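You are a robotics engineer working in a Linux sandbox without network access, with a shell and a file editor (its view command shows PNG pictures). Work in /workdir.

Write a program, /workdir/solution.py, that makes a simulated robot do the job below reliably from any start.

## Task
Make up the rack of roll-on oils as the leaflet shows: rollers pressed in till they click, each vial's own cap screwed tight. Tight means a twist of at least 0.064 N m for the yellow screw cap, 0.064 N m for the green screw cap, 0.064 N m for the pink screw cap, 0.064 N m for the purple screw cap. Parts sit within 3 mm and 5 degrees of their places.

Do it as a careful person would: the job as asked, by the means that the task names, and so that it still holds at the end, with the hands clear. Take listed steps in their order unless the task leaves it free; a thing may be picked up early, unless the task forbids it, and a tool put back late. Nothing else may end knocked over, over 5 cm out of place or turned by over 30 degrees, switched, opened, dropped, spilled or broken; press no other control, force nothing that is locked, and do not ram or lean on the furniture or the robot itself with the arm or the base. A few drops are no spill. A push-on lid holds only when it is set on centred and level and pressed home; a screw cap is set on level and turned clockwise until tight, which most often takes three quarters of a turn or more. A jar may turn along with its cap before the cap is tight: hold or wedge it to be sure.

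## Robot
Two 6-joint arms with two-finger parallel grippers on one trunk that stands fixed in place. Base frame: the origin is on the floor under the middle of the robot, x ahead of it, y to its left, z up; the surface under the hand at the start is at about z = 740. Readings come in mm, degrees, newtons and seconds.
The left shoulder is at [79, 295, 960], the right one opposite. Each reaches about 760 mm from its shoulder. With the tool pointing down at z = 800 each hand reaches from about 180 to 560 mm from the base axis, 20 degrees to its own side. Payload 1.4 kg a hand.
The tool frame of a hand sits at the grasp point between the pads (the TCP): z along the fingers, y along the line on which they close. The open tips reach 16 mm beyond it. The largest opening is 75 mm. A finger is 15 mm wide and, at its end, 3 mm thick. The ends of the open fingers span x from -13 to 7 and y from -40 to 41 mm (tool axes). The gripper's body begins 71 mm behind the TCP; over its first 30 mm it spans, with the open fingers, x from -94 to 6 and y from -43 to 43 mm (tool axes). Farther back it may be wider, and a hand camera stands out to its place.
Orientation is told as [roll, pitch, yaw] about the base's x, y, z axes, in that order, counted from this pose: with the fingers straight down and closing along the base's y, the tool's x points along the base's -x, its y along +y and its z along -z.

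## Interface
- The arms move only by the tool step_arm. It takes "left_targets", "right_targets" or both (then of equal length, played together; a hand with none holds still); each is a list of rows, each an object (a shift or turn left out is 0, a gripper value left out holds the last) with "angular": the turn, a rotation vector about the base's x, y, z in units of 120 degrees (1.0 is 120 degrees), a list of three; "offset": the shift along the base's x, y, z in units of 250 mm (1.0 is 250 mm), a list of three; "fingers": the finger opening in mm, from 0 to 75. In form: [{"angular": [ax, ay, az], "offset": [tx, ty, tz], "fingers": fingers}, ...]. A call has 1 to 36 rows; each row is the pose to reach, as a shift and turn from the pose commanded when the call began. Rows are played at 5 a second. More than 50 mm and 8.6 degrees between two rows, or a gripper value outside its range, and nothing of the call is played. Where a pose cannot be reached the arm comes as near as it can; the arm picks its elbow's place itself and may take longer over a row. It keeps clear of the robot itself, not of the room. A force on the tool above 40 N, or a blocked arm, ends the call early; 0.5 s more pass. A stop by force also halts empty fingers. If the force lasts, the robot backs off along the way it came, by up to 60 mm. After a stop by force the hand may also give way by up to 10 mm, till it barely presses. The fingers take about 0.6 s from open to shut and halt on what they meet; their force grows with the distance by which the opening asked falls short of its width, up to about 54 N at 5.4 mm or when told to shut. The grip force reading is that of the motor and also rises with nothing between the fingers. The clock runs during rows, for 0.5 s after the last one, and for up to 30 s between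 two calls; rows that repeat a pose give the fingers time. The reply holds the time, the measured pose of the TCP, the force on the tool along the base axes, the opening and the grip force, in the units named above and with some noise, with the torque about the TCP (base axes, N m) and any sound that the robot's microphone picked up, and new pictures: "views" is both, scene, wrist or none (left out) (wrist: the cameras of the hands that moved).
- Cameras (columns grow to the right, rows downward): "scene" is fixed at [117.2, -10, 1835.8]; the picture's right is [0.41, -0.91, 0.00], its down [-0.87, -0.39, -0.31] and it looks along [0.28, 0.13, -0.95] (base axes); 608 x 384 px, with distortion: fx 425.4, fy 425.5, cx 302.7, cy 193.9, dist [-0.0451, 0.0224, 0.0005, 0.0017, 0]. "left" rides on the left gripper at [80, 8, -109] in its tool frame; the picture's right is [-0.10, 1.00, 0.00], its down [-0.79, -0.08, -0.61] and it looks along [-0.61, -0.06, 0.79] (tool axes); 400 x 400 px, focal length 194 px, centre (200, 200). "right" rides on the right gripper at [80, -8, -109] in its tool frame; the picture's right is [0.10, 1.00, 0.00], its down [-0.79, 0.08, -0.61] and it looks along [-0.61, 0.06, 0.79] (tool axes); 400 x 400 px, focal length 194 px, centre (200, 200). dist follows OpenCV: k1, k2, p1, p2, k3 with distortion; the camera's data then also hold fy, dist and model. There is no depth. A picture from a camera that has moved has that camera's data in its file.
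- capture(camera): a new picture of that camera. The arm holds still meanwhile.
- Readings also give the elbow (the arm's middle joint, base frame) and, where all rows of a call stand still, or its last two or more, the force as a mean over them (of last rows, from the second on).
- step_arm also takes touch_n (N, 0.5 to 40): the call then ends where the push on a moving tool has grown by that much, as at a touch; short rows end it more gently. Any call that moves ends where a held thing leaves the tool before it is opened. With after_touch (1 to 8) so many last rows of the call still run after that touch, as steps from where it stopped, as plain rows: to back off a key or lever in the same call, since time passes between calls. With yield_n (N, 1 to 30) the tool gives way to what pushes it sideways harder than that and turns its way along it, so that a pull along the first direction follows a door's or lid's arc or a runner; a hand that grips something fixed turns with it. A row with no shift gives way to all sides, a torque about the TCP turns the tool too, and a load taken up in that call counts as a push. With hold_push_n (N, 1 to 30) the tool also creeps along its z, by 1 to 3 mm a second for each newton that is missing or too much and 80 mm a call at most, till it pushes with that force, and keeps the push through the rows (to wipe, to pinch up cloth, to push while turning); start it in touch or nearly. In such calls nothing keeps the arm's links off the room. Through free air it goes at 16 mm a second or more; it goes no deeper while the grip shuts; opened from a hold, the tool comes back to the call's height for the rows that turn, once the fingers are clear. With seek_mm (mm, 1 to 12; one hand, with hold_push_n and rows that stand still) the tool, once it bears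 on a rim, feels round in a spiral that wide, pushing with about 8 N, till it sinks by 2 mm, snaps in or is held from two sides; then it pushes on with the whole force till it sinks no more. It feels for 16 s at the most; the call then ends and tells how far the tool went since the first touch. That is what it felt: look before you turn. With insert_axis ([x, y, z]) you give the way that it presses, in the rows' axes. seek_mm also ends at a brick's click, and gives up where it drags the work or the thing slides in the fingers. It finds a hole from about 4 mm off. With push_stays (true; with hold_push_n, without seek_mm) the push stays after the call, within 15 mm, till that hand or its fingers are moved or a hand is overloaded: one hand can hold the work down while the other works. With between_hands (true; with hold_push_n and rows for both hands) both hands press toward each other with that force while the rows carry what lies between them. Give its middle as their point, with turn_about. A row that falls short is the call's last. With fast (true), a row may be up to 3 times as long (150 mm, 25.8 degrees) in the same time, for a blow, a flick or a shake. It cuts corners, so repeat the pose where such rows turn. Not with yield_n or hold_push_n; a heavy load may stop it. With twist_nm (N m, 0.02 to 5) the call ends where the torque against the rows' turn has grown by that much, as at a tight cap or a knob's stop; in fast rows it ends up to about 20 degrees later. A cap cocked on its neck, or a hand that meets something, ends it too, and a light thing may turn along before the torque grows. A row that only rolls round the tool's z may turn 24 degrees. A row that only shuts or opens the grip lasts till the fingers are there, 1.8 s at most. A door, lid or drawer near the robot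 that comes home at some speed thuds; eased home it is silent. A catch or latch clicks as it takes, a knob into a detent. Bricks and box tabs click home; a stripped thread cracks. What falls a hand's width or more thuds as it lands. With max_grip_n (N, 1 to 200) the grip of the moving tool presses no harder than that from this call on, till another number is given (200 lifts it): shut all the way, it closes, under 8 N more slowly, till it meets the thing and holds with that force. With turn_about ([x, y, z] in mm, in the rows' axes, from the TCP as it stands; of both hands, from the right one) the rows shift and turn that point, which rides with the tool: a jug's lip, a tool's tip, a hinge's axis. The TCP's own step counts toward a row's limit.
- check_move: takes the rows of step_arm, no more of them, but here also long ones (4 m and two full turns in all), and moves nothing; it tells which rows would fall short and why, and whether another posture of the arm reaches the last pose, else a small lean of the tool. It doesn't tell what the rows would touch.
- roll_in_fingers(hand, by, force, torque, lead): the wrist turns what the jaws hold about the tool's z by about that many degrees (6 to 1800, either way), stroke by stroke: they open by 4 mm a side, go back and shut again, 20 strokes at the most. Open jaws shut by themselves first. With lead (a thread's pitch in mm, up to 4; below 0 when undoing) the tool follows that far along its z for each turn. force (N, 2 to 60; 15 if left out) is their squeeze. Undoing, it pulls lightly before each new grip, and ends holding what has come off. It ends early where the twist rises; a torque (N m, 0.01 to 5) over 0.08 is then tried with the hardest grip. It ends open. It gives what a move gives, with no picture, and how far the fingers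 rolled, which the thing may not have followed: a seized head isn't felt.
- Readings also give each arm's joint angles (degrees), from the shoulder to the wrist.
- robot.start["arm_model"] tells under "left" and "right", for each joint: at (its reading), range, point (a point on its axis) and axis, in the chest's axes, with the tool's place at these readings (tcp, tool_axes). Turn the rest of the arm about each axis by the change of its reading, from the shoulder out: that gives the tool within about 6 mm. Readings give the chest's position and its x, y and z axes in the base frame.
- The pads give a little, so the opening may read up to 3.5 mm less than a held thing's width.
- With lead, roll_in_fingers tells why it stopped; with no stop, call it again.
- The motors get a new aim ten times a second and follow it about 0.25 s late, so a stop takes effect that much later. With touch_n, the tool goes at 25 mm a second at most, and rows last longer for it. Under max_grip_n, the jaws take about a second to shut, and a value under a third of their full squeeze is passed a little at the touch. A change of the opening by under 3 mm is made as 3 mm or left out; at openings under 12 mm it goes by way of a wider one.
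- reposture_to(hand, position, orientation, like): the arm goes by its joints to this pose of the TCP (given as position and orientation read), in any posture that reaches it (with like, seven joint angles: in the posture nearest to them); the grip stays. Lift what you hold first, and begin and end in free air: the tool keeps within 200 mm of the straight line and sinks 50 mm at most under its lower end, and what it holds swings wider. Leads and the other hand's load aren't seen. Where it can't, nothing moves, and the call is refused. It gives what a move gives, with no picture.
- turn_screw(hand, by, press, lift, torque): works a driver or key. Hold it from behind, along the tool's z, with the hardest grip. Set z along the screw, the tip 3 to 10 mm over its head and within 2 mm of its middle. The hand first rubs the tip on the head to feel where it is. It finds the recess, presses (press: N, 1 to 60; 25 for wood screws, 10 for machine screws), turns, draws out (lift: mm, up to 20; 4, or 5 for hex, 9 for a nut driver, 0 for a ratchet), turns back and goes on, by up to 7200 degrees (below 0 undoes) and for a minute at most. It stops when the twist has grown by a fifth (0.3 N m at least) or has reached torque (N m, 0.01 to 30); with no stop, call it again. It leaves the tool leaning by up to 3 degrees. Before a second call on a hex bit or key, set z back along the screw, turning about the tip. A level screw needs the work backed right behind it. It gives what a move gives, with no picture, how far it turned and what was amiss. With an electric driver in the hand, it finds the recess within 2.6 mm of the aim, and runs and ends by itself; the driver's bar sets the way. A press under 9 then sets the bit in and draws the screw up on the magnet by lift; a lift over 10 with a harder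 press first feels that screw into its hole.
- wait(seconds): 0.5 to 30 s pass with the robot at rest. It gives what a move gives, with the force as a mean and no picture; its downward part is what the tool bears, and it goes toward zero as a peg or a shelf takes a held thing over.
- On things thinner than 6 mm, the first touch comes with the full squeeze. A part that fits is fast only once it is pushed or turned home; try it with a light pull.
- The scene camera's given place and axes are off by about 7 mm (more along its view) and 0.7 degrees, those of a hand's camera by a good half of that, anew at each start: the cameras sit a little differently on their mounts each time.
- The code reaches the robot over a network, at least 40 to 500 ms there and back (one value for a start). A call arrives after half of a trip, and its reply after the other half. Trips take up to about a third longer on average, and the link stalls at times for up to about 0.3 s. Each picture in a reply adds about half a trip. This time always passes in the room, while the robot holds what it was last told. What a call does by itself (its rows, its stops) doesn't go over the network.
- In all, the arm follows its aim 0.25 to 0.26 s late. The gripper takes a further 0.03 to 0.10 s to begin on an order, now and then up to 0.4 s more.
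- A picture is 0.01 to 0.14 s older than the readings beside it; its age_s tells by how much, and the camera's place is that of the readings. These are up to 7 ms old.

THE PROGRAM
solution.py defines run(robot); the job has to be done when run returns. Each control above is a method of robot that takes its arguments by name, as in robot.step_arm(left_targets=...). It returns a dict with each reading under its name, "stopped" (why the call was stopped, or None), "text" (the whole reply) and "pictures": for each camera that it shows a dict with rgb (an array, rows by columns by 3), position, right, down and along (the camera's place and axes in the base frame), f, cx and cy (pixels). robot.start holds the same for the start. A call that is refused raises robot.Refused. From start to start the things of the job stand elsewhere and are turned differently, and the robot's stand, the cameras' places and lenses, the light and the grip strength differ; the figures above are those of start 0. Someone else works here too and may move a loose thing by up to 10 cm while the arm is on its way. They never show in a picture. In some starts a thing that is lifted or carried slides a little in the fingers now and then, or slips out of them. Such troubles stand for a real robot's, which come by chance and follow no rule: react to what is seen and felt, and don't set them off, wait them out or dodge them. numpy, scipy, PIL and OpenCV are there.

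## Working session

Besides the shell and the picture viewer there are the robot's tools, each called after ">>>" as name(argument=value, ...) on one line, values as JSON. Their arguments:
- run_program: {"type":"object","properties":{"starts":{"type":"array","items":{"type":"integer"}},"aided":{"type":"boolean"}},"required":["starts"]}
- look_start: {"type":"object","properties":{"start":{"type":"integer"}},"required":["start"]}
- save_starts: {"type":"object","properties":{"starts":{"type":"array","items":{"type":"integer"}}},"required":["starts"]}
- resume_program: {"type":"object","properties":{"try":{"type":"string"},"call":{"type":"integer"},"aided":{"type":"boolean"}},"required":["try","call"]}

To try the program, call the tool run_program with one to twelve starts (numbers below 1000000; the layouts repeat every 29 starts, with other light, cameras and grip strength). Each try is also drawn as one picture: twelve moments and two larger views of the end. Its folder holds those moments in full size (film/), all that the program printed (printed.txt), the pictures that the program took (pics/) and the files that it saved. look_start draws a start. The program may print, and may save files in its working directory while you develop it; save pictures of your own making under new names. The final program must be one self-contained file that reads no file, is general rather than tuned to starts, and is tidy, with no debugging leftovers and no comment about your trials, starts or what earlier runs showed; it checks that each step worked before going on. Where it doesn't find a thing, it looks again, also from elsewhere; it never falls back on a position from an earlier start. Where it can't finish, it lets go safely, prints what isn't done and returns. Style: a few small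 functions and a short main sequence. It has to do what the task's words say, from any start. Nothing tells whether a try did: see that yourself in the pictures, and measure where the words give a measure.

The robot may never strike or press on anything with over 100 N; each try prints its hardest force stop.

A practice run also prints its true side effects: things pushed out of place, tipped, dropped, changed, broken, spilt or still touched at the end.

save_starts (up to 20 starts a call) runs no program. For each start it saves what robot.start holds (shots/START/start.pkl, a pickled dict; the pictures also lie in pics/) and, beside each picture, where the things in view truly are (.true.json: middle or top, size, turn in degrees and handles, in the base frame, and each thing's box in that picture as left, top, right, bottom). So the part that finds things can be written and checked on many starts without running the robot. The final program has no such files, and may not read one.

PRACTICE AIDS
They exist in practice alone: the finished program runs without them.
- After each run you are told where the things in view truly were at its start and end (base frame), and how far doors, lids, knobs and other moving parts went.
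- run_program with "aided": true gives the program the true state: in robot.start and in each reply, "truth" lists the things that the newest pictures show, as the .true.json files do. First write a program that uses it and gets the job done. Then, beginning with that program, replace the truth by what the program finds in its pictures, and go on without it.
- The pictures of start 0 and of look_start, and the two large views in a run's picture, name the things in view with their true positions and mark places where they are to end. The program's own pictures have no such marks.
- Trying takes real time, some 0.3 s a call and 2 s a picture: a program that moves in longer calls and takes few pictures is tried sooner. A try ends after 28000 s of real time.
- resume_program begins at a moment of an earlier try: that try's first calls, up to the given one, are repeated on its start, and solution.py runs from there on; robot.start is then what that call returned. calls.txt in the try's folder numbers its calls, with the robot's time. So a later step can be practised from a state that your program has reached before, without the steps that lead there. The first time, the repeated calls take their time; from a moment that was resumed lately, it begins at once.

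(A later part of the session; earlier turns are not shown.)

```bash
cd /workdir/dev; cat src/10_basics.py src/20_arm_model.py
```

```text
"""Makes up the rack of roll-on oils. Units: mm, degrees, newtons. Poses are 4 x 4 matrices in the base frame."""
from contextlib import suppress
from copy import copy
from dataclasses import dataclass, replace
from functools import cache
from itertools import permutations

import cv2
import numpy as np

LEFT, RIGHT = 1, -1
HAND = {LEFT: 'left', RIGHT: 'right'}
COLOURS = ('yellow', 'green', 'pink', 'purple')
TABLE_Z, BOARD_Z = 740.0, 749.0
UP = np.array([0.0, 0.0, 1.0])

# Half length, half width, foot and top of the boxes. Their frames lie at z = 0, with x along the box.
BOXES = {'board': (340, 120, TABLE_Z, BOARD_Z), 'base': (119, 28, BOARD_Z, 777),
         'plate': (113, 23, BOARD_Z, 763), 'block': (88, 16, BOARD_Z, 762)}
SLOT_X = dict(zip(COLOURS, (-84.0, -28.0, 28.0, 84.0)))
FLOOR_Z, LEDGE_Z, RACK_TOP, BLOCK_FLOOR_Z, DOT_RADIUS = 755.0, 771.0, 785.0, 754.0, 11.0


class Trouble(Exception):
    """A step did not work out."""


# ---------------------------------------------------------------- geometry

def unit(v):
    v = np.asarray(v, float)
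    return v / (np.linalg.norm(v, axis=-1, keepdims=True) + 1e-12)


def turn(x=0.0, y=0.0, z=0.0):
    """The pose that turns by a rotation vector."""
    pose = np.eye(4)
    pose[:3, :3] = cv2.Rodrigues(np.radians([x, y, z], dtype=float))[0]
    return pose


def shift(x=0.0, y=0.0, z=0.0):
    pose = np.eye(4)
    pose[:3, 3] = x, y, z
    return pose


def inverse(pose):
    return np.linalg.inv(pose)


def carry(pose, points):
    return np.asarray(points, float) @ pose[:3, :3].T + pose[:3, 3]


def turn_between(start, end):
    """The rotation vector that takes one pose's axes to the other's."""
    return np.degrees(cv2.Rodrigues(end[:3, :3] @ start[:3, :3].T)[0].ravel())


def blend(start, end, share):
    pose = turn(*share * turn_between(start, end)) @ start
    pose[:3, 3] = start[:3, 3] + share * (end[:3, 3] - start[:3, 3])
    return pose


def about(point, pose):
    """A turn about a point instead of the origin."""
    return shift(*point) @ pose @ shift(*-np.asarray(point, float))


def ring(count):
    angle = np.linspace(0, 2 * np.pi, count, endpoint=False)
    return np.c_[np.cos(angle), np.sin(angle), np.zeros(count)]


def combinations(*values):
    return np.stack(np.meshgrid(*values, indexing='ij'), -1).reshape(-1, len(values)).astype(float)


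def ramp(value, zero, one):
    return np.clip((value - zero) / (one - zero), 0, 1)


FINGERS_DOWN = turn(y=180)


def tool_pose(position, heading, lean=0.0):
    """The tool at a position, its fingers leaning from straight down toward the heading."""
    return shift(*position) @ turn(z=heading) @ turn(y=-lean) @ FINGERS_DOWN


# ---------------------------------------------------------------- arm and gripper

JOINT_LOW = np.array([-148.0, -88, 18, -88, 2, -118])
JOINT_HIGH = np.array([173.0, 118, 175, 88, 178, 118])
LINKS = ((20, 0, 0), (0, 0, 264), (245, 0, 60), (0, 0, -74), (0, 0, 0), (-44, 0, -166.3))
WRIST_TO_TCP = np.array([44.0, 0, 166.3])

# A finger's thickness and the x of its back edge, by the distance from its tip. Its front face is flat.
TIP_Z, FINGER_FRONT = 14.5, 7.0
FINGER_DEPTH = (0, 4, 10, 16, 22, 30, 40, 55, 68, 82)
FINGER_THICK = (2, 2.7, 3.75, 4.8, 5.8, 7.6, 11, 17, 21, 24)
FINGER_BACK = (-8, -11.6, -17, -21, -24.7, -29.6, -36, -50, -70, -94)

FOCAL, CENTRE, PIXELS = 194.1, 199.5, 400


def shoulder(side):
    return np.array([60.0, 300.0 * side, 960.0])


def forward(side, q):
    """The tool's pose at joint angles q, with each joint's point and axis."""
    axes = ((0, 0, -side), (0, 1, 0), (0, 1, 0), (0, 1, 0), (side, 0, 0), (0, 0, side))
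    pose, joints = shift(*shoulder(side)), []
    for axis, angle, link in zip(np.array(axes, float), q - np.array([0, 0, 90, 90, 90, 0]), LINKS):
        joints.append((pose[:3, 3], pose[:3, :3] @ axis))
        pose = pose @ turn(*axis * angle) @ shift(*link)
    return pose @ FINGERS_DOWN, np.array(joints)


def backward(side, poses):
    """The joint angles of one or many poses; not a number where the arm is too short."""
    axes = poses[..., :3, :3]
    wrist = poses[..., :3, 3] - axes @ WRIST_TO_TCP - shoulder(side)
    swing = np.arctan2(wrist[..., 1], wrist[..., 0])
    cos, sin = np.cos(swing)[..., None], np.sin(swing)[..., None]
    flipped = axes * [-1, 1, -1]
    outward = cos * flipped[..., 0, :] + sin * flipped[..., 1, :]
    across = cos * flipped[..., 1, :] - sin * flipped[..., 0, :]
    pitch = np.arctan2(outward[..., 2], flipped[..., 2, 2])
    x = np.hypot(wrist[..., 0], wrist[..., 1]) - 20 + 74 * np.sin(pitch)
    z = wrist[..., 2] + 74 * np.cos(pitch)
    upper, fore = 264.0, np.hypot(245, 60)
    with np.errstate(invalid='ignore'):
        bend = np.arccos((x * x + z * z - upper ** 2 - fore ** 2) / (2 * upper * fore))
    lift = np.arctan2(x, z) - np.arctan2(fore * np.sin(bend), upper + fore * np.cos(bend))
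    elbow = bend + np.arctan2(60, 245)
    return np.degrees(np.stack([-side * swing, lift, elbow, pitch - lift - elbow + np.pi,
                                np.pi / 2 - side * np.arcsin(np.clip(across[..., 2], -1, 1)),
                                side * np.arctan2(across[..., 0], across[..., 1])], -1))


def weight_levers(side, q):
    """The lever of the hand's weight about each joint, in units of 100 mm."""
    tool, joints = forward(side, q)
    return (np.cross(carry(tool, (-44, 0, -106)) - joints[:, 0], -UP) * joints[:, 1]).sum(1) / 100


def camera_mount(side):
    """The hand camera in the tool's frame, by design: x to the picture's right, y down it, z along the view."""
    along = unit([-0.609, -0.0597 * side, 0.791])
    right = unit(np.cross([-0.787, -0.077 * side, -0.612], along))
    mount = shift(80, 8 * side, -109.5)
    mount[:3, :3] = np.c_[right, np.cross(along, right), along]
    return mount


def finger_corners(opening, depths=FINGER_DEPTH):
    """The corners of both fingers' cross sections: finger, section, corner, xyz."""
    thick, back = np.interp(depths, FINGER_DEPTH, FINGER_THICK), np.interp(depths, FINGER_DEPTH, FINGER_BACK)
    one = np.array([[(x, opening / 2 + y, TIP_Z - d) for x, y in ((FINGER_FRONT, 0), (FINGER_FRONT, t), (b, t), (b, 0))]
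                    for d, t, b in zip(depths, thick, back)])
    return np.array([one, one * [1, -1, 1]])


def box_corners(xs, ys, zs):
    return np.array([(x, y, z) for x in xs for y in ys for z in zs], float)
```

```bash
cd /workdir/dev; cat src/30_picture.py src/40_calibration.py
```

```text
# ---------------------------------------------------------------- pictures

BOARD_CHROMA, GRIPPER_CHROMA = (-0.25, -0.13), (-0.045, -0.07)


def project(camera, points):
    """The pixels of points, for one camera or many; those behind the camera land far outside the picture."""
    seen = (points - camera[..., None, :3, 3]) @ camera[..., :3, :3]
    return seen[..., :2] / np.maximum(seen[..., 2:], 1.0) * FOCAL + CENTRE


def on_level(camera, pixels, z):
    """Where the rays of pixels meet the height z."""
    pixels = np.asarray(pixels, float)
    rays = np.concatenate([(pixels - CENTRE) / FOCAL, np.ones_like(pixels[..., :1])], -1) @ camera[:3, :3].T
    return camera[:3, 3] + rays * (z - camera[2, 3]) / np.minimum(rays[..., 2:], -1e-3)


def sample(image, pixels, outside=0.0):
    """An image's values at pixels, between the grid points too."""
    flat = pixels.reshape(-1, 2).astype(np.float32)
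    rows = np.resize(flat, (len(flat) // 1024 + 1, 1024, 2))
    values = cv2.remap(image, rows, None, cv2.INTER_LINEAR, borderValue=(outside,) * 4)
    return values.reshape(-1, *image.shape[2:])[:len(flat)].reshape(*pixels.shape[:-1], *image.shape[2:])


def paint(mask, pixels):
    """Fills the convex hull of pixels."""
    hull = cv2.convexHull(np.round(np.clip(pixels.reshape(-1, 2), -2000, 2000) * 8).astype(np.int32))
    cv2.fillConvexPoly(mask, hull, 1, shift=3)


def grow(mask, by):
    return cv2.dilate(mask.astype(np.uint8), cv2.getStructuringElement(cv2.MORPH_ELLIPSE, (2 * by + 1,) * 2))


class Picture:
    """A hand camera's picture with its colour layers, each from 0 to 1."""

    def __init__(self, side, rgb, q, opening, cast):
        self.side, self.q, self.opening = side, q, opening
        self.rgb = rgb
        self.levers = weight_levers(side, q)
        self.camera = self.tool = self.free = self.clear = None
        self.cast = colour_cast(rgb, cast)
        red, blue, self.light = chroma(rgb, self.cast)
        warmth, tint = red + 0.45 * blue, np.hypot(red + 0.03, blue + 0.08)
        self.layers = {
            'board': ramp(red, -0.02, -0.14) * ramp(red, -0.6, -0.45) * ramp(blue, -0.5, -0.35) * ramp(blue, 0.17, 0.07),
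            'wood': ramp(red, 0.02, 0.1) * ramp(blue, -0.14, -0.24) * ramp(warmth, 0.16, 0.1) * ramp(warmth, -0.25, -0.1),
            'plate': ramp(warmth, 0.07, 0.13) * ramp(warmth, 0.36, 0.28) * ramp(blue, -0.08, -0.16),
            'white': ramp(tint, 0.14, 0.05) * ramp(self.light, 3.8, 4.2),
            'oil': ramp(warmth, -0.04, -0.09) * ramp(blue, -0.18, -0.28) * ramp(red, -0.2, -0.1) * ramp(blue, -1.0, -0.75),
            'pale': ramp(red, -0.17, -0.08) * ramp(red, 0.15, 0.08) * ramp(blue, -0.07, -0.13) * ramp(self.light, 3.6, 4.0),
            'glare': ramp(self.light, 5.35, 5.5),
            'yellow': ramp(blue, -0.6, -0.95) * ramp(warmth, -0.08, -0.2) * ramp(red, -0.15, 0.0),
            'green': ramp(red + blue, -0.55, -0.9) * ramp(red, -0.05, -0.25),
            'pink': ramp(red + blue, 0.1, 0.38) * ramp(red - blue, 0.0, 0.15),
            'purple': ramp(blue, 0.02, 0.3) * ramp(blue - red, -0.1, 0.05),
            'dark': ramp(self.light, 4.5, 3.9) * ramp(tint, 0.3, 0.2)}
        self.edges = edge_field(rgb)
        self.layers['band'] = np.maximum.reduce([0.8 * self.layers['white'], *(self.layers[colour] for colour in COLOURS)])

    def place(self, tool, camera, margin=2):
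        """Takes note of where the picture was taken and of which pixels the gripper leaves free."""
        self.tool, self.camera = tool, camera
        hidden = np.zeros((PIXELS, PIXELS), np.uint8)
        for finger in project(camera, carry(tool, finger_corners(self.opening))):
            for section in range(len(finger) - 1):
                paint(hidden, finger[section:section + 2])
        paint(hidden, project(camera, carry(tool, box_corners((-94, 9), (-52, 52), (-64, -135)))))
        self.free = self.clear = 1 - grow(hidden, margin).astype(np.float32)

    def without(self, bodies):
        """The same picture, in which the colours of bodies do not count."""
        hidden, same = np.zeros((PIXELS, PIXELS), np.uint8), copy(self)
        for points in bodies:
            paint(hidden, project(self.camera, points))
        same.free = self.free * (1 - grow(hidden, 1))
        return same


def chroma(rgb, cast):
    """The logarithms of red over green, of blue over green and of the brightness, with the camera's cast taken out."""
    logs = np.log(cv2.GaussianBlur(rgb.astype(np.float32), (0, 0), 0.7) * np.exp([-cast[0], 0, -cast[1]], dtype=np.float32) + 6)
    return logs[..., 0] - logs[..., 1], logs[..., 2] - logs[..., 1], logs.mean(2)


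def edge_field(rgb):
    """At each pixel, a vector at twice the angle of the colour's slope, about 1 long on an edge of any contrast."""
    logs = np.log(rgb.astype(np.float32) + 6)
    slope = (cv2.Sobel(logs, -1, 1, 0) + 1j * cv2.Sobel(logs, -1, 0, 1)) / 8
    doubled = (slope ** 2).mean(2) / (cv2.GaussianBlur((np.abs(slope) ** 2).mean(2), (0, 0), 1.3) + 0.0004)
    return np.dstack([doubled.real, doubled.imag]).astype(np.float32)


def colour_cast(rgb, last):
    """The camera's colour cast: roughly from the grey gripper, then from the board if enough of it shows."""
    gripper = rgb[310:395, 160:240].mean((0, 1)) + 0.1
    cast = rough = np.log(gripper[::2] / gripper[1]) - GRIPPER_CHROMA
    for radius in (0.11, 0.08, 0.06, 0.06):
        red, blue, light = chroma(rgb[:260:2, ::2], cast)
        off = np.dstack([red, blue])[light > 3.5] - BOARD_CHROMA
        near = off[np.linalg.norm(off, axis=1) < radius]
        if len(near) < 800:
            return rough if last is None else last
        cast = cast + near.mean(0)
    return cast


def exact_edges(picture, pixels, normals):
    """Where, near pixels, the colour is half way from one side's to the other's; and how much the sides differ."""
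    steps = np.arange(-2.75, 2.8, 0.25)
    colours = sample(picture.rgb.astype(np.float32), pixels[:, None] + steps[:, None] * normals[:, None])
    first, last = colours[:, :3].mean(1, keepdims=True), colours[:, -3:].mean(1, keepdims=True)
    contrast = ((last - first) ** 2).sum(2)
    share = np.clip(((colours - first) * (last - first)).sum(2) / (contrast + 1), -0.2, 1.2)
    offset = np.clip(2.875 - 0.25 * share.sum(1), -1.5, 1.5)
    return pixels + offset[:, None] * normals, np.sqrt(contrast[:, 0])


def find_edges(picture, layer, pixels, normals, span):
    """Looks along normals for where a layer rises. Gives the edges' pixels and which of them are sound."""
    steps = np.arange(-span - 3, span + 3.1, 0.5)
    sums = np.cumsum(sample(layer, pixels[:, None] + steps[:, None] * normals[:, None]), 1)
    rise = (sums[:, 12:] - sums[:, 6:-6] - sums[:, 6:-6] + sums[:, :-12]) / 6
    offsets = steps[6:-6] + 0.25
    best = np.argmax(rise - 0.25 * np.abs(offsets) / span, 1)
    edges, contrast = exact_edges(picture, pixels + offsets[best, None] * normals, normals)
    inside = ((edges > 3) & (edges < PIXELS - 4)).all(1)
    return edges, (rise[np.arange(len(best)), best] > 0.45) & (contrast > 15) & inside


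# ---------------------------------------------------------------- calibration

# Mean and spread of what makes the tool and its camera lie elsewhere than the motors say.
ARM_TERMS = {'zero': ([0] * 6, [0.7, 0.8, 0.8, 4, 2.5, 4]),
             'sag': ([0, 0.1, 0.05, 0.6, 0.5, 0], [0.001, 0.15, 0.15, 0.3, 0.3, 0.001]),
             'play': ([0] * 6, [0.12, 0.07, 0.07, 0.12, 0.12, 0.12]),
             'stand': ([0, 0, -2, 0, -0.95, 0], [2, 3, 3, 0.2, 0.3, 0.001]),
             'tip': ([0] * 3, [1, 1, 3]),
             'mount': ([0] * 6, [4, 4, 5, 0.3, 0.3, 0.3])}
STAND_PER_WRIST_ZERO = 4.6
UNKNOWN_PLACE = (30.0, 30.0, 8.0)


@dataclass
class Edges:
    """Points on a thing's edges, in its own frame, with their direction and the way to the layer's side."""
    owner: str
    layer: str
    points: np.ndarray
    along: np.ndarray
    toward: np.ndarray


def straight_edges(owner, layer, segments, spacing):
    """Edges along segments, each given as start, end and the way to the layer's side."""
    rows = []
    for start, end, toward in segments:
        count = max(1, int(np.linalg.norm(end - start) / spacing))
        rows += [(start + (end - start) * (k + 0.5) / count, unit(end - start), toward) for k in range(count)]
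    return Edges(owner, layer, *np.array(rows, float).transpose(1, 0, 2))


def box_edges(name, eye, plate_seated):
    """Where a box meets the board's colour, as seen from a point in the box's frame."""
    length, width, foot, top = BOXES[name]
    corners = np.array([(length, width, 0), (-length, width, 0), (-length, -width, 0), (length, -width, 0)], float)
    outward = np.array([(0, 1, 0), (-1, 0, 0), (0, -1, 0), (1, 0, 0)], float)
    ahead = ((eye - corners) * outward).sum(1)
    faces_eye, segments = ahead > 0, []
    for k in range(4):
        level = UP * (foot if faces_eye[k] and name != 'board' else top)
        if name == 'base' and plate_seated:
            inset = (length, width, 0) @ np.abs(outward[k]) - (*BOXES['plate'][:2], 0) @ np.abs(outward[k])
            if -ahead[k] * (RACK_TOP - top) > inset * (eye[2] - top):
                level = UP * RACK_TOP - inset * outward[k]
        segments.append((corners[k] + level, corners[(k + 1) % 4] + level, outward[k] * (-1 if name == 'board' else 1)))
        if name != 'board' and faces_eye[k] != faces_eye[k - 1]:
            segments.append((corners[k] + UP * foot, corners[k] + UP * top, outward[k if faces_eye[k] else k - 1] * 1e-3
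                             + outward[k - 1 if faces_eye[k] else k]))
    return straight_edges(name, 'board', segments, 9 if name == 'board' else 5)


def plate_edges(eye):
    """The long edges of the plate in the base: its top where it faces away from the eye, else the gap at the base's rim."""
    length, width = BOXES['plate'][:2]
    segments = []
    for sign in (1, -1):
        y, z = (width + 0.6, BOXES['base'][3]) if sign * eye[1] > width else (width - 0.6, RACK_TOP)
        segments.append((np.array([-length, sign * y, z]), np.array([length, sign * y, z]), (0, -sign, 0)))
    return straight_edges('base', 'plate', segments, 7)


def dot_edges(colour, eye):
    """The part of a coloured dot's rim that shows over the walls of the empty base."""
    outward = ring(12)
    points = np.array([SLOT_X[colour], 0, FLOOR_Z]) + DOT_RADIUS * outward
    at_rim = points + (eye - points) * (BOXES['base'][3] - FLOOR_Z) / (eye[2] - FLOOR_Z)
    shown = (np.abs(at_rim[:, :2]) < (102, 20)).all(1)
    return Edges('base', colour, points[shown], np.cross(UP, outward)[shown], -outward[shown])


def finger_edges(opening):
    """The outline of the open fingers' ends, as their own camera sees it."""
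    segments = []
    for sign, finger in zip((1, -1), finger_corners(opening, FINGER_DEPTH[:6]) + [0, 0, 0]):
        inward, gap = np.array([0.0, -sign, 0]), np.array([0, 0.3 * sign, 0])
        segments += [(a[1], b[1], inward) for a, b in zip(finger, finger[1:])]
        segments += [(a[3] + gap, b[3] + gap, -inward) for a, b in zip(finger, finger[1:])]
        segments += [(finger[0, 0] + gap, finger[0, 3] + gap, -inward), (finger[0, 0], finger[0, 1], -UP)]
    return straight_edges('tool', 'dark', segments, 2)


class Calibration:
    """A Kalman filter on both arms' errors and on the places of the boxes, fed with the edges in pictures."""

    def __init__(self):
        terms = {(side, name): term for side in HAND for name, term in ARM_TERMS.items()}
        terms.update({name: ([0, 0, 0], UNKNOWN_PLACE) for name in BOXES})
        ends = np.cumsum([len(mean) for mean, _ in terms.values()])
        self.index = {key: np.arange(end - len(terms[key][0]), end) for key, end in zip(terms, ends)}
        self.state = np.concatenate([mean for mean, _ in terms.values()]).astype(float)
        root = np.diag(np.concatenate([spread for _, spread in terms.values()]))
        for side in HAND:
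            root[self.index[side, 'stand'][0]] += STAND_PER_WRIST_ZERO * root[self.index[side, 'zero'][3]]
        self.covariance = root @ root.T
        self.last_q = {}
        self.boxes = set()
        self.plate_seated = False

    def stand(self, side, state):
        error = state[self.index[side, 'stand']]
        return shift(*shoulder(side) + error[:3]) @ turn(*error[3:]) @ shift(*-shoulder(side))

    def drift(self, side, poses, state=None):
        """The part of the joints' errors that acts like a shifted stand. It grows as the arm is stretched out."""
        small = self.stand(side, (self.state if state is None else state) / 1000)
        return np.nan_to_num(backward(side, small @ poses) - backward(side, poses)) * 1000

    def tool(self, side, q, levers=None, state=None):
        """The tool's true pose at the readings q."""
        state = self.state if state is None else state
        zero, play, sag, tip = (state[self.index[side, name]] for name in ('zero', 'play', 'sag', 'tip'))
        q = q + zero + play + sag * (weight_levers(side, q) if levers is None else levers)
        return forward(side, q + self.drift(side, forward(side, q)[0], state))[0] @ shift(*tip)

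    def mount(self, side, state=None):
        error = (self.state if state is None else state)[self.index[side, 'mount']]
        return shift(*error[:3]) @ turn(*error[3:]) @ camera_mount(side)

    def rough_readings(self, side, poses):
        poses = inverse(self.stand(side, self.state)) @ poses @ shift(*-self.state[self.index[side, 'tip']])
        return backward(side, poses) - self.state[self.index[side, 'zero']]

    def readings(self, side, pose):
        """The readings at which the tool truly has this pose."""
        aim = pose
        for _ in range(4):
            q = self.rough_readings(side, aim)
            if np.isnan(q).any():
                raise Trouble('a pose is out of reach')
            aim = pose @ inverse(self.tool(side, q)) @ aim
        return q

    def leeway(self, side, poses):
        """How many degrees each pose keeps from the nearest end of a joint and from a straight arm; below 0 out of reach."""
        true, read = backward(side, poses), self.rough_readings(side, poses)
        room = np.minimum(np.minimum(true, read) - JOINT_LOW, JOINT_HIGH - np.maximum(true, read)).min(-1)
        bent = read[..., 2] - 22 - np.linalg.norm(self.state[self.index[side, 'stand']][:2])
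        return np.nan_to_num(np.minimum(room, bent), nan=-90.0)

    def box(self, name, state=None):
        x, y, heading = (self.state if state is None else state)[self.index[name]]
        return shift(x, y) @ turn(z=heading)

    def set_box(self, name, place, spread=(5, 5, 2)):
        """Starts afresh with a box at x, y and heading."""
        index = self.index[name]
        self.state[index] = place
        self.covariance[index, :] = self.covariance[:, index] = 0
        self.covariance[index, index] = np.square(spread)
        self.boxes.add(name)

    def loosen(self, name, spread):
        self.covariance[self.index[name], self.index[name]] += np.square(spread)

    def moved(self, side, q):
        """The joints' play is forgotten as the arm moves on."""
        travel = np.abs(q - self.last_q.get(side, q + 90))
        kept = np.ones(len(self.state))
        index = self.index[side, 'play']
        kept[index] = np.exp(-travel / 2 - travel.max() / 30)
        self.state *= kept
        self.covariance *= np.outer(kept, kept)
        self.covariance[index, index] += (1 - kept[index] ** 2) * np.square(ARM_TERMS['play'][1])
        self.last_q[side] = q

    def place(self, picture, margin=2):
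        tool = self.tool(picture.side, picture.q, picture.levers)
        picture.place(tool, tool @ self.mount(picture.side), margin)

    def views(self, picture, owners, state):
        """The picture's camera in the frame of each owner."""
        mount = self.mount(picture.side, state)
        camera = self.tool(picture.side, picture.q, picture.levers, state) @ mount
        return {owner: mount if owner == 'tool' else inverse(self.box(owner, state)) @ camera for owner in owners}

    def match(self, picture, owners, span):
        """For each owner: its edge points that were found in the picture, their pixels and normals."""
        views, matches = self.views(picture, owners, self.state), []
        for owner, view in views.items():
            eye = view[:3, 3]
            groups = [finger_edges(picture.opening) if owner == 'tool' else box_edges(owner, eye, self.plate_seated)]
            if owner == 'base':
                groups += [plate_edges(eye)] if self.plate_seated else [dot_edges(colour, eye) for colour in COLOURS]
            for edges in groups:
                pixels = project(view, edges.points)
                shown = ((pixels > 4) & (pixels < PIXELS - 5)).all(1)
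                if shown.sum() < 2:
                    continue
                points, pixels = edges.points[shown], pixels[shown]
                normals = unit(project(view, points + 0.1 * edges.along[shown]) - pixels) @ [[0, -1], [1, 0]]
                normals *= np.sign(((project(view, points + 0.1 * edges.toward[shown]) - pixels) * normals).sum(1))[:, None]
                found, sound = find_edges(picture, picture.layers[edges.layer], pixels, normals, span)
                if owner != 'tool':
                    sound &= sample(picture.free, found) > 0.99
                matches.append((owner, points[sound], found[sound], normals[sound]))
        return matches

    def misfit(self, picture, matches, state):
        views = self.views(picture, {owner for owner, *_ in matches}, state)
        return np.concatenate([np.zeros(0)] + [((project(views[owner], points) - found) * normals).sum(1)
                                               for owner, points, found, normals in matches])

    def solve(self, prior, measures, scale):
        """One robust Gauss-Newton step on measures, each a function of the state and the indices that it uses."""
        information = np.linalg.inv(self.covariance)
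        gradient = information @ (self.state - prior)
        for measure, used in measures:
            misfit = measure(self.state)
            slopes = np.array([measure(self.state + 1e-3 * np.eye(len(self.state))[k]) - misfit for k in used]) * 1e3
            weighted = slopes / (1 + (misfit / scale) ** 2) ** 2 / (2 * scale) ** 2
            information[np.ix_(used, used)] += weighted @ slopes.T
            gradient[used] += weighted @ misfit
        self.state = self.state - np.linalg.solve(information, gradient)
        return np.linalg.inv(information)

    def used(self, side, owners):
        return np.concatenate([self.index[side, name] for name in ARM_TERMS] + [self.index[o] for o in owners if o != 'tool'])

    def learn(self, picture, owners, spans=(6, 3, 2)):
        """Takes in a picture. Tells for each box how many edge points fit along its sides and at its ends."""
        self.moved(picture.side, picture.q)
        prior = self.state.copy()
        for span in spans:
            self.place(picture, int(span / 2) + 2)
            matches = self.match(picture, owners, span)
            measure = (lambda state: self.misfit(picture, matches, state), self.used(picture.side, owners))
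            covariance = self.solve(prior, [measure], span / 3)
        self.covariance = (covariance + covariance.T) / 2
        self.place(picture)
        support = {name: np.zeros(2) for name in BOXES}
        for match in matches:
            if match[0] in BOXES:
                at_end = np.abs(match[1][np.abs(self.misfit(picture, [match], self.state)) < 1, 0]) > BOXES[match[0]][0] - 8
                support[match[0]] += (~at_end).sum(), at_end.sum()
        return support

    def find_fingers(self, pictures):
        """Finds where a camera sits from the open fingers, which alone stay sharp in the mean of its pictures."""
        last = pictures[-1]
        mean = Picture(last.side, np.mean([picture.rgb for picture in pictures], 0), last.q, last.opening, last.cast)
        edges, shifts = finger_edges(last.opening), combinations(*[np.arange(-21, 21.1, 1.5)] * 3)
        inner, outer = (sample(mean.light, project(camera_mount(last.side), edges.points + step * edges.toward - shifts[:, None]))
                        for step in (1, -1))
        self.state[self.index[last.side, 'mount'][:3]] = shifts[np.argmax(np.minimum(outer - inner, 0.5).sum(1))]
        self.learn(mean, ['tool'], (4, 2, 2))

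    def find_board(self, pictures):
        """A first rough calibration that lays the green area's outline in all pictures on one rectangle."""
        for picture in pictures:
            self.place(picture, 12)
        green, wood = (mosaic(pictures, BOARD_Z, layer) for layer in ('board', 'wood'))
        place, score = best_place([(green - wood, patch(340, 120)), (wood - green, patch(380, 160) - patch(340, 120))],
                                  range(-105, -74, 3))
        if score < 0.5:
            raise Trouble('the board is not in view')
        self.set_box('board', place, UNKNOWN_PLACE)
        outlines = [board_outline(picture, self.box('board')) for picture in pictures]

        def off_outline(picture, outline):
            def measure(state):
                points = on_level(self.views(picture, ['board'], state)['board'], outline, BOARD_Z)
                return (np.abs(points[:, :2]) - BOXES['board'][:2]).max(1)
            return measure, self.used(picture.side, ['board'])

        prior = self.state.copy()
        for scale in (40, 25, 15, 8, 5, 3, 2):
            self.solve(prior, [off_outline(p, o) for p, o in zip(pictures, outlines)], scale)


def board_outline(picture, board):
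    """Pixels on the outer border of the board's colour."""
    green = cv2.morphologyEx(((picture.layers['board'] > 0.5) * picture.free).astype(np.uint8), cv2.MORPH_OPEN, np.ones((5, 5)))
    contours = [c[:, 0] for c in cv2.findContours(green, cv2.RETR_EXTERNAL, cv2.CHAIN_APPROX_NONE)[0] if cv2.contourArea(c) > 400]
    view = inverse(board) @ picture.camera
    contours = [c for c in contours if (np.abs(on_level(view, c, BOARD_Z)[:, :2]) < (400, 180)).all(1).mean() > 0.8]
    if not contours:
        return np.zeros((0, 2))
    pixels = np.concatenate(contours)
    hull = np.zeros_like(green)
    paint(hull, pixels)
    outer = grow(1 - hull, 2) * (1 - grow(np.pad(1 - picture.free[1:-1, 1:-1], 1, constant_values=1), 4))
    return pixels[outer[pixels[:, 1], pixels[:, 0]] > 0][::4].astype(float)


# ---------------------------------------------------------------- finding the boxes

CELL = 3.0
GRID = np.stack(np.meshgrid(np.arange(180, 800, CELL), np.arange(-560, 700, CELL)), -1)


def mosaic(pictures, z, layer):
    """A layer as it would look from above if all lay at the height z; near and steep views count most."""
    points = np.dstack([GRID, np.full(GRID.shape[:2], z)])
    total, weights = 0, 0.02
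    for picture in pictures:
        pixels = project(picture.camera, points)
        weight = sample(picture.free, pixels) * unit(picture.camera[:3, 3] - points)[..., 2] ** 4
        total, weights = total + weight * sample(picture.layers[layer], pixels), weights + weight
    return (total / weights).astype(np.float32)


def patch(half_length, half_width, x=0.0):
    """A rectangle on a square grid, with its length along the columns."""
    along, across = np.meshgrid(*[np.arange(-135, 136) * CELL] * 2)
    return (ramp(np.abs(along - x) - half_length, 1.5, -1.5) * ramp(np.abs(across) - half_width, 1.5, -1.5)).astype(np.float32)


def best_place(pairs, headings, allowed=True):
    """The x, y and heading at which mosaics have the highest means over their patches, and the sum of these means."""
    reach = 1 + int(max(np.hypot(*(np.argwhere(shape) - 135).T).max() for _, shape in pairs))
    best = (None, -np.inf)
    for heading in headings:
        matrix = cv2.getRotationMatrix2D((135, 135), -heading, 1) + [[0, 0, reach - 135]] * 2
        score = sum(cv2.filter2D(image, -1, cv2.warpAffine(shape, matrix, (2 * reach + 1,) * 2) / shape.sum(),
                                 borderType=cv2.BORDER_CONSTANT) for image, shape in pairs)
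        cell = np.unravel_index(np.argmax(np.where(allowed, score, -9)), score.shape)
        if score[cell] > best[1]:
            best = ((*GRID[cell], heading), score[cell])
    return best


def search_box(calibration, name, pictures):
    """The rough place of the base, the plate or the block, and how well the pictures agree with it."""
    length, width, foot, top = BOXES[name]
    level = 0.4 * foot + 0.6 * top
    green, own = mosaic(pictures, level, 'board'), mosaic(pictures, level, 'plate' if name == 'plate' else 'wood')
    pairs = [(own - green, patch(length, width)), (0.5 * green - 0.5 * own, patch(length + 14, width + 14) - patch(length + 3, width + 3))]
    headings = np.arange(0, 180, 4)
    if name == 'base' and calibration.plate_seated:
        pairs.append((mosaic(pictures, RACK_TOP, 'plate'), patch(*BOXES['plate'][:2])))
        headings = headings - 88 + calibration.state[calibration.index['base'][2]]
    elif name == 'base':
        pairs += [(0.5 * mosaic(pictures, FLOOR_Z, colour), patch(10, 10, x)) for colour, x in SLOT_X.items()]
        headings = np.arange(0, 360, 4)
    on_board = carry(inverse(calibration.box('board')), np.dstack([GRID, GRID[..., 0]]))
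    allowed = (np.abs(on_board[..., :2]) < ((290, 100) if name == 'block' else (350, 140))).all(-1)
    if calibration.plate_seated:
        allowed &= np.linalg.norm(GRID - calibration.box(name)[:2, 3], axis=-1) < 125
    return best_place(pairs, headings, allowed)


def search_leaflet(pictures):
    """The frame of the leaflet's foot, with y toward its back."""
    white, wood = (mosaic(pictures, TABLE_Z + 2, layer) for layer in ('white', 'wood'))
    behind, before = (np.roll(patch(LEAFLET_HALF_WIDTH, 12), rows, 0) for rows in (4, -4))
    x, y, heading = best_place([(white - wood, behind), (wood - white, before)], np.arange(-110, -69, 1.5), GRID[..., 0] > 600)[0]
    return shift(x, y) @ turn(z=heading)
```

```bash
cd /workdir/dev; cat src/50_arm.py src/60_room.py
```

```text
# ---------------------------------------------------------------- moving an arm

STIFFNESS = np.radians([80.0, 80, 80, 10, 10, 10])
SHAKE = np.array([0.45, 1.1, -1.1, 0.6, 0.55, 0.6])
HOVER = 45.0
PARKED = {side: tool_pose((230, 500 * side, 960), 50 * side) for side in HAND}


def joint_path(side, corners, step=35):
    """Even steps of the joints from the first corner through the others, each short enough for a row."""
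    path = []
    for start, end in zip(corners, corners[1:]):
        poses = [forward(side, q)[0] for q in np.linspace(start, end, 5)]
        longest = max(max(np.linalg.norm(b[:3, 3] - a[:3, 3]) / step, np.linalg.norm(turn_between(a, b)) / 7.5)
                      for a, b in zip(poses, poses[1:]))
        path += list(np.linspace(start, end, int(4 * longest) + 2)[1:])
    return path


def between(poses, step, degrees=5.0):
    """Even steps on straight lines from the first pose through the others."""
    steps = []
    for start, end in zip(poses, poses[1:]):
        count = int(max(np.linalg.norm(end[:3, 3] - start[:3, 3]) / step, np.linalg.norm(turn_between(start, end)) / degrees)) + 1
        steps += [blend(start, end, k / count) for k in range(1, count + 1)]
    return steps


def shaken(path, strength=0.6, fading=8):
    """A path with a slight shaking that keeps the joints from sticking, and that dies away at the path's end."""
    rows = [*path, *[path[-1]] * fading]
    shares = [strength] * len(path) + list(np.linspace(0, 0.8, fading)[::-1])
    return [q + SHAKE * share * (-1) ** k for k, (q, share) in enumerate(zip(rows, shares))]


def yielding(side, pose, point):
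    """How far the joints give for each newton that lifts a point of the tool, and the most that is not felt as a block."""
    q = backward(side, pose)
    joints = forward(side, q)[1]
    give = np.cross(joints[:, 1], carry(pose, point) - joints[:, 0])[:, 2] / 1000 / STIFFNESS
    return give, min(11.5 / np.abs(give).max(), 132 / np.linalg.norm((forward(side, q + give)[0] - pose)[:3, 3]))


def bearing_down(calibration, side, pose, force, point):
    """The aim at which the soft joints keep the tool at a pose while a point of it pushes down with a force."""
    give, most = yielding(side, pose, point)
    return calibration.readings(side, pose) - give * min(force, most)


class Arm:
    """Takes true poses, sends the rows that lead there and keeps the newest readings."""

    def __init__(self, robot, side, calibration):
        self.robot, self.side, self.name, self.calibration = robot, side, HAND[side], calibration
        self.cast, self.heard = None, ''
        self.reposture(PARKED[side])

    def reposture(self, read):
        """Goes to a pose as the motors read it, which also makes sure of where the arm aims."""
        axes = (read @ FINGERS_DOWN)[:3, :3]
        angles = np.degrees([np.arctan2(axes[2, 1], axes[2, 2]), -np.arcsin(axes[2, 0]), np.arctan2(axes[1, 0], axes[0, 0])])
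        self.note(self.robot.reposture_to(hand=self.name, position=read[:3, 3].tolist(), orientation=angles.tolist()))
        self.aim = backward(self.side, read)

    def note(self, reply):
        roll, pitch, yaw = reply[f'{self.name}_orientation']
        read = shift(*reply[f'{self.name}_position']) @ turn(z=yaw) @ turn(y=pitch) @ turn(x=roll) @ FINGERS_DOWN
        self.q = backward(self.side, read)
        if np.isnan(self.q).any():
            self.q = np.delete(reply[f'{self.name}_joint angles'], 2)
        self.opening = reply[f'{self.name}_grip_width']
        self.heard += str(reply.get('heard') or '')
        self.reply = reply

    @property
    def tool(self):
        return self.calibration.tool(self.side, self.q)

    def play(self, path, fingers=None, **options):
        """Plays joint angles as rows."""
        for first in range(0, len(path), 36):
            start, part = forward(self.side, self.aim)[0], path[first:first + 36]
            rows = [{'offset': list((pose[:3, 3] - start[:3, 3]) / 250), 'angular': list(turn_between(start, pose) / 120),
                     **({} if fingers is None else {'fingers': float(fingers)})}
                    for pose in (forward(self.side, q)[0] for q in part)]
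            self.note(self.robot.step_arm(**{f'{self.name}_targets': rows}, **options))
            self.aim = part[-1]
            if self.reply['stopped'] or 'the measured one' in self.reply['text']:
                self.aim = self.q
                raise Trouble(f"the {self.name} arm was stopped: {self.reply['stopped'] or 'out of reach'}")

    def paced(self, path):
        """A path with more rows where the joints' errors change, since these follow only slowly."""
        corners = [self.aim, *path]
        drifts = self.calibration.drift(self.side, np.array([forward(self.side, q)[0] for q in corners]))
        counts = np.minimum(np.abs(np.diff(drifts, axis=0)).max(1) / 0.8, 20).astype(int) + 1
        return [q for start, end, count in zip(corners, path, counts) for q in np.linspace(start, end, count + 1)[1:]]

    def through(self, poses, step, degrees=5.0):
        """The joints' path on straight lines from where the arm aims through poses."""
        start = self.calibration.tool(self.side, self.aim)
        return self.paced([self.calibration.readings(self.side, pose) for pose in between([start, *poses], step, degrees)])

    def slide(self, pose, step=12, fingers=None):
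        path = self.through([pose], step)
        self.play(path + path[-1:], fingers)

    def ease(self, pose, step=6, fingers=None):
        """Goes straight to a pose and comes to rest right there. Tells how far above it the tool has stayed."""
        self.play(shaken(self.through([pose], step)), fingers)
        return self.tool[2, 3] - pose[2, 3]

    def rise(self, step=6):
        """Goes straight up to hovering height, or as near to that as the arm reaches."""
        poses = np.array([shift(z=share * HOVER) @ self.tool for share in (1, 0.7, 0.4)])
        self.play(shaken(self.through([poses[np.argmax(self.calibration.leeway(self.side, poses) > -3)]], step), fading=1))

    def press(self, pose, force, point, rows=4):
        aim = bearing_down(self.calibration, self.side, pose, force, point)
        self.play(shaken(list(np.linspace(self.aim, aim, rows + 1)[1:]), 0.5, 4))

    def grip(self, opening, force=200, rows=3):
        self.play([self.aim] * rows, min(opening, 75), max_grip_n=force)

    def picture(self):
        reply = self.robot.capture(camera=self.name)
        picture = Picture(self.side, reply['pictures'][self.name]['rgb'], self.q, self.opening, self.cast)
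        self.cast = picture.cast
        self.calibration.place(picture)
        return picture


# ---------------------------------------------------------------- room to move

# Foot, top and radius of the cylinders that each kind of part fills; its frame lies in the middle of its foot.
CYLINDERS = {'vial': ((0, 59, 14.5), (59, 74, 9.7)), 'roller': ((0, 8, 6.6), (8, 22, 8.4)), 'cap': ((0, 29, 13),)}
LENGTH = {'vial': 74.0, 'roller': 22.0, 'cap': 29.0, 'plate': 14.0, 'base': 28.0}
LEAFLET_HALF_WIDTH, LEAFLET_LEAN, TRUNK_FRONT, TRUNK_TOP, TABLE_FRONT = 210, 36, 172, 878, 215
PAD_END = TIP_Z + 2.4
SEAT_Z = {'vial': FLOOR_Z, 'roller': 821.0, 'cap': 822.5}


def seat_of(kind, colour):
    return shift(SLOT_X[colour], 0, SEAT_Z[kind])


@dataclass(eq=False)
class Part:
    """A part with its pose, if that is known; in the rack, its seat is its pose in the base's frame."""
    kind: str
    colour: str
    pose: np.ndarray = None
    seat: np.ndarray = None
    clicked: bool = False

    @property
    def name(self):
        return f'{self.colour} {self.kind}' if self.colour in COLOURS else self.kind

    @property
    def middle(self):
        return carry(self.pose, UP * LENGTH[self.kind] / 2)

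    def skin(self):
        """Points on its outside, in its own frame."""
        if self.kind in BOXES:
            length, width = BOXES[self.kind][:2]
            return box_corners(np.linspace(-length, length, 20), (-width, 0, width), (0,))
        return np.concatenate([ring(8) * radius + UP * z for foot, top, radius in CYLINDERS[self.kind]
                               for z in np.linspace(foot, top, int((top - foot) / 15) + 2)])


def hand_skin(opening, side):
    """Points on the outside of the fingers, the gripper's body, the wrist and the camera."""
    corners = finger_corners(opening, (0, 5, 10, 16, 23, 31, 42, 55, 68, 82))
    corners[:, 0, :, 2] = PAD_END
    across = [corners[:, :, 1] + share * (corners[:, :, 2] - corners[:, :, 1]) for share in (0.25, 0.5, 0.75)]
    body = box_corners(np.linspace(-94, 6, 7), np.linspace(-45, 45, 6), (-68,))
    sides = box_corners((-94, -44, 6), (-45, 0, 45), (-100,))
    heel = box_corners((-94,), (-45, 0, 45), (-52,))
    wrist = [ring(8) * 36 + (-44, 0, z) for z in (-130, -170, -200)]
    camera = carry(camera_mount(side), box_corners((-17, 0, 17), (-15, 0, 15), (2, -24)))
    rod = box_corners((10, 25, 40, 55), (8 * side,), (-118,))
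    return np.concatenate([points.reshape(-1, 3) for points in (corners, *across, body, sides, heel, *wrist, camera, rod)])


def outside(excess):
    """The distance from a box, given how far a point lies beyond it along each axis."""
    return np.sqrt(sum(np.maximum(each, 0) ** 2 for each in excess)) + np.minimum(np.maximum.reduce(excess), 0)


class Room:
    """What stands where."""

    def __init__(self, calibration):
        self.calibration = calibration
        self.parts = [Part(kind, 'white' if kind == 'roller' else colour) for kind in ('cap', 'vial', 'roller') for colour in COLOURS]
        self.leaflet = shift(x=760) @ turn(z=-90)

    def loose(self, kind=None):
        return [part for part in self.parts if part.seat is None and kind in (None, part.kind)]

    def over(self, colour, kind=None):
        """The parts that sit over a colour's dot."""
        return tuple(part for part in self.parts if part.seat is not None and kind in (None, part.kind)
                     and part.seat[0, 3] == SLOT_X[colour])

    def follow_base(self):
        for part in self.parts:
            if part.seat is not None:
                part.pose = self.calibration.box('base') @ part.seat

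    def ground(self, places, radius=0.0):
        """The height of what parts rest on at places: the table, the board or the holes of the block."""
        heights = np.full(len(places), TABLE_Z)
        for name, height, inset in (('board', BOARD_Z, -0.7 * radius), ('block', BLOCK_FLOOR_Z, 8)):
            local = carry(inverse(self.calibration.box(name)), places * (1, 1, 0))
            heights[(np.abs(local[:, :2]) + inset < BOXES[name][:2]).all(1)] = height
        return heights

    def box_part(self, name):
        return Part(name, 'brown', self.calibration.box(name) @ shift(z=BOARD_Z))

    def footing(self, bases):
        """For each pose of the base: how far inside the board's rim its outermost dot lies."""
        dots = (inverse(self.calibration.box('board')) @ bases)[..., :2, :] @ np.array([(x, 0, 0, 1) for x in SLOT_X.values()]).T
        return (np.reshape(BOXES['board'][:2], (2, 1)) - np.abs(dots)).min((-1, -2))

    def corners(self, name):
        length, width, foot, top = BOXES[name]
        return carry(self.calibration.box(name), box_corners((-length, length), (-width, width), (foot, top)))

    def from_box(self, name, points):
        length, width, _, top = BOXES[name]
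        x, y, z = carry(inverse(self.calibration.box(name)), points).T
        top = RACK_TOP if name == 'base' and self.calibration.plate_seated else top
        return outside([np.abs(x) - length, np.abs(y) - width, z - top])

    def from_ground(self, points):
        return np.minimum.reduce([points[:, 2] - TABLE_Z, self.from_box('board', points), self.from_box('block', points)])

    def from_leaflet(self, points):
        along, behind, z = carry(inverse(self.leaflet), points).T
        lean = np.radians(LEAFLET_LEAN)
        return outside([np.abs(along) - LEAFLET_HALF_WIDTH - 10, (z - TABLE_Z) * np.sin(lean) - behind * np.cos(lean)])

    def from_things(self, points, but=()):
        """The distance of each point from the nearest thing that stands on the board or the table."""
        distance = np.minimum(self.from_leaflet(points), outside([points[:, 0] - TRUNK_FRONT, points[:, 2] - TRUNK_TOP]))
        low = np.flatnonzero(points[:, 2] < 880)
        for name in self.calibration.boxes - {'board', *but}:
            distance[low] = np.minimum(distance[low], self.from_box(name, points[low]))
        for part in self.parts:
            if part.pose is not None and part not in but:
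                near = low[(np.abs(points[low] - part.middle) < 70).all(1)]
                x, y, z = carry(inverse(part.pose), points[near]).T
                for foot, top, radius in CYLINDERS[part.kind]:
                    distance[near] = np.minimum(distance[near], outside([np.hypot(x, y) - radius, foot - z, z - top]))
        return distance

    def is_taken(self, part, pose):
        """Whether something else is where a part's middle would be at a pose."""
        return self.from_things(replace(part, pose=pose).middle[None], (part, 'block'))[0] < 4

    def in_sight(self, part, eyes):
        """For each eye, whether nothing stands between it and a part."""
        lines = part.middle + unit(eyes - part.middle)[:, None] * np.arange(20, 121, 10)[:, None]
        return self.from_things(lines.reshape(-1, 3), (part,)).reshape(len(eyes), 11).min(1) > 5

    def gaps(self, poses, skin, but=()):
        """For each pose of a skin, its least distance from the ground and from other things."""
        points = (skin @ poses[:, :3, :3].transpose(0, 2, 1) + poses[:, None, :3, 3]).reshape(-1, 3)
        return (self.from_ground(points).reshape(len(poses), len(skin)).min(1),
                self.from_things(points, but).reshape(len(poses), len(skin)).min(1))
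```

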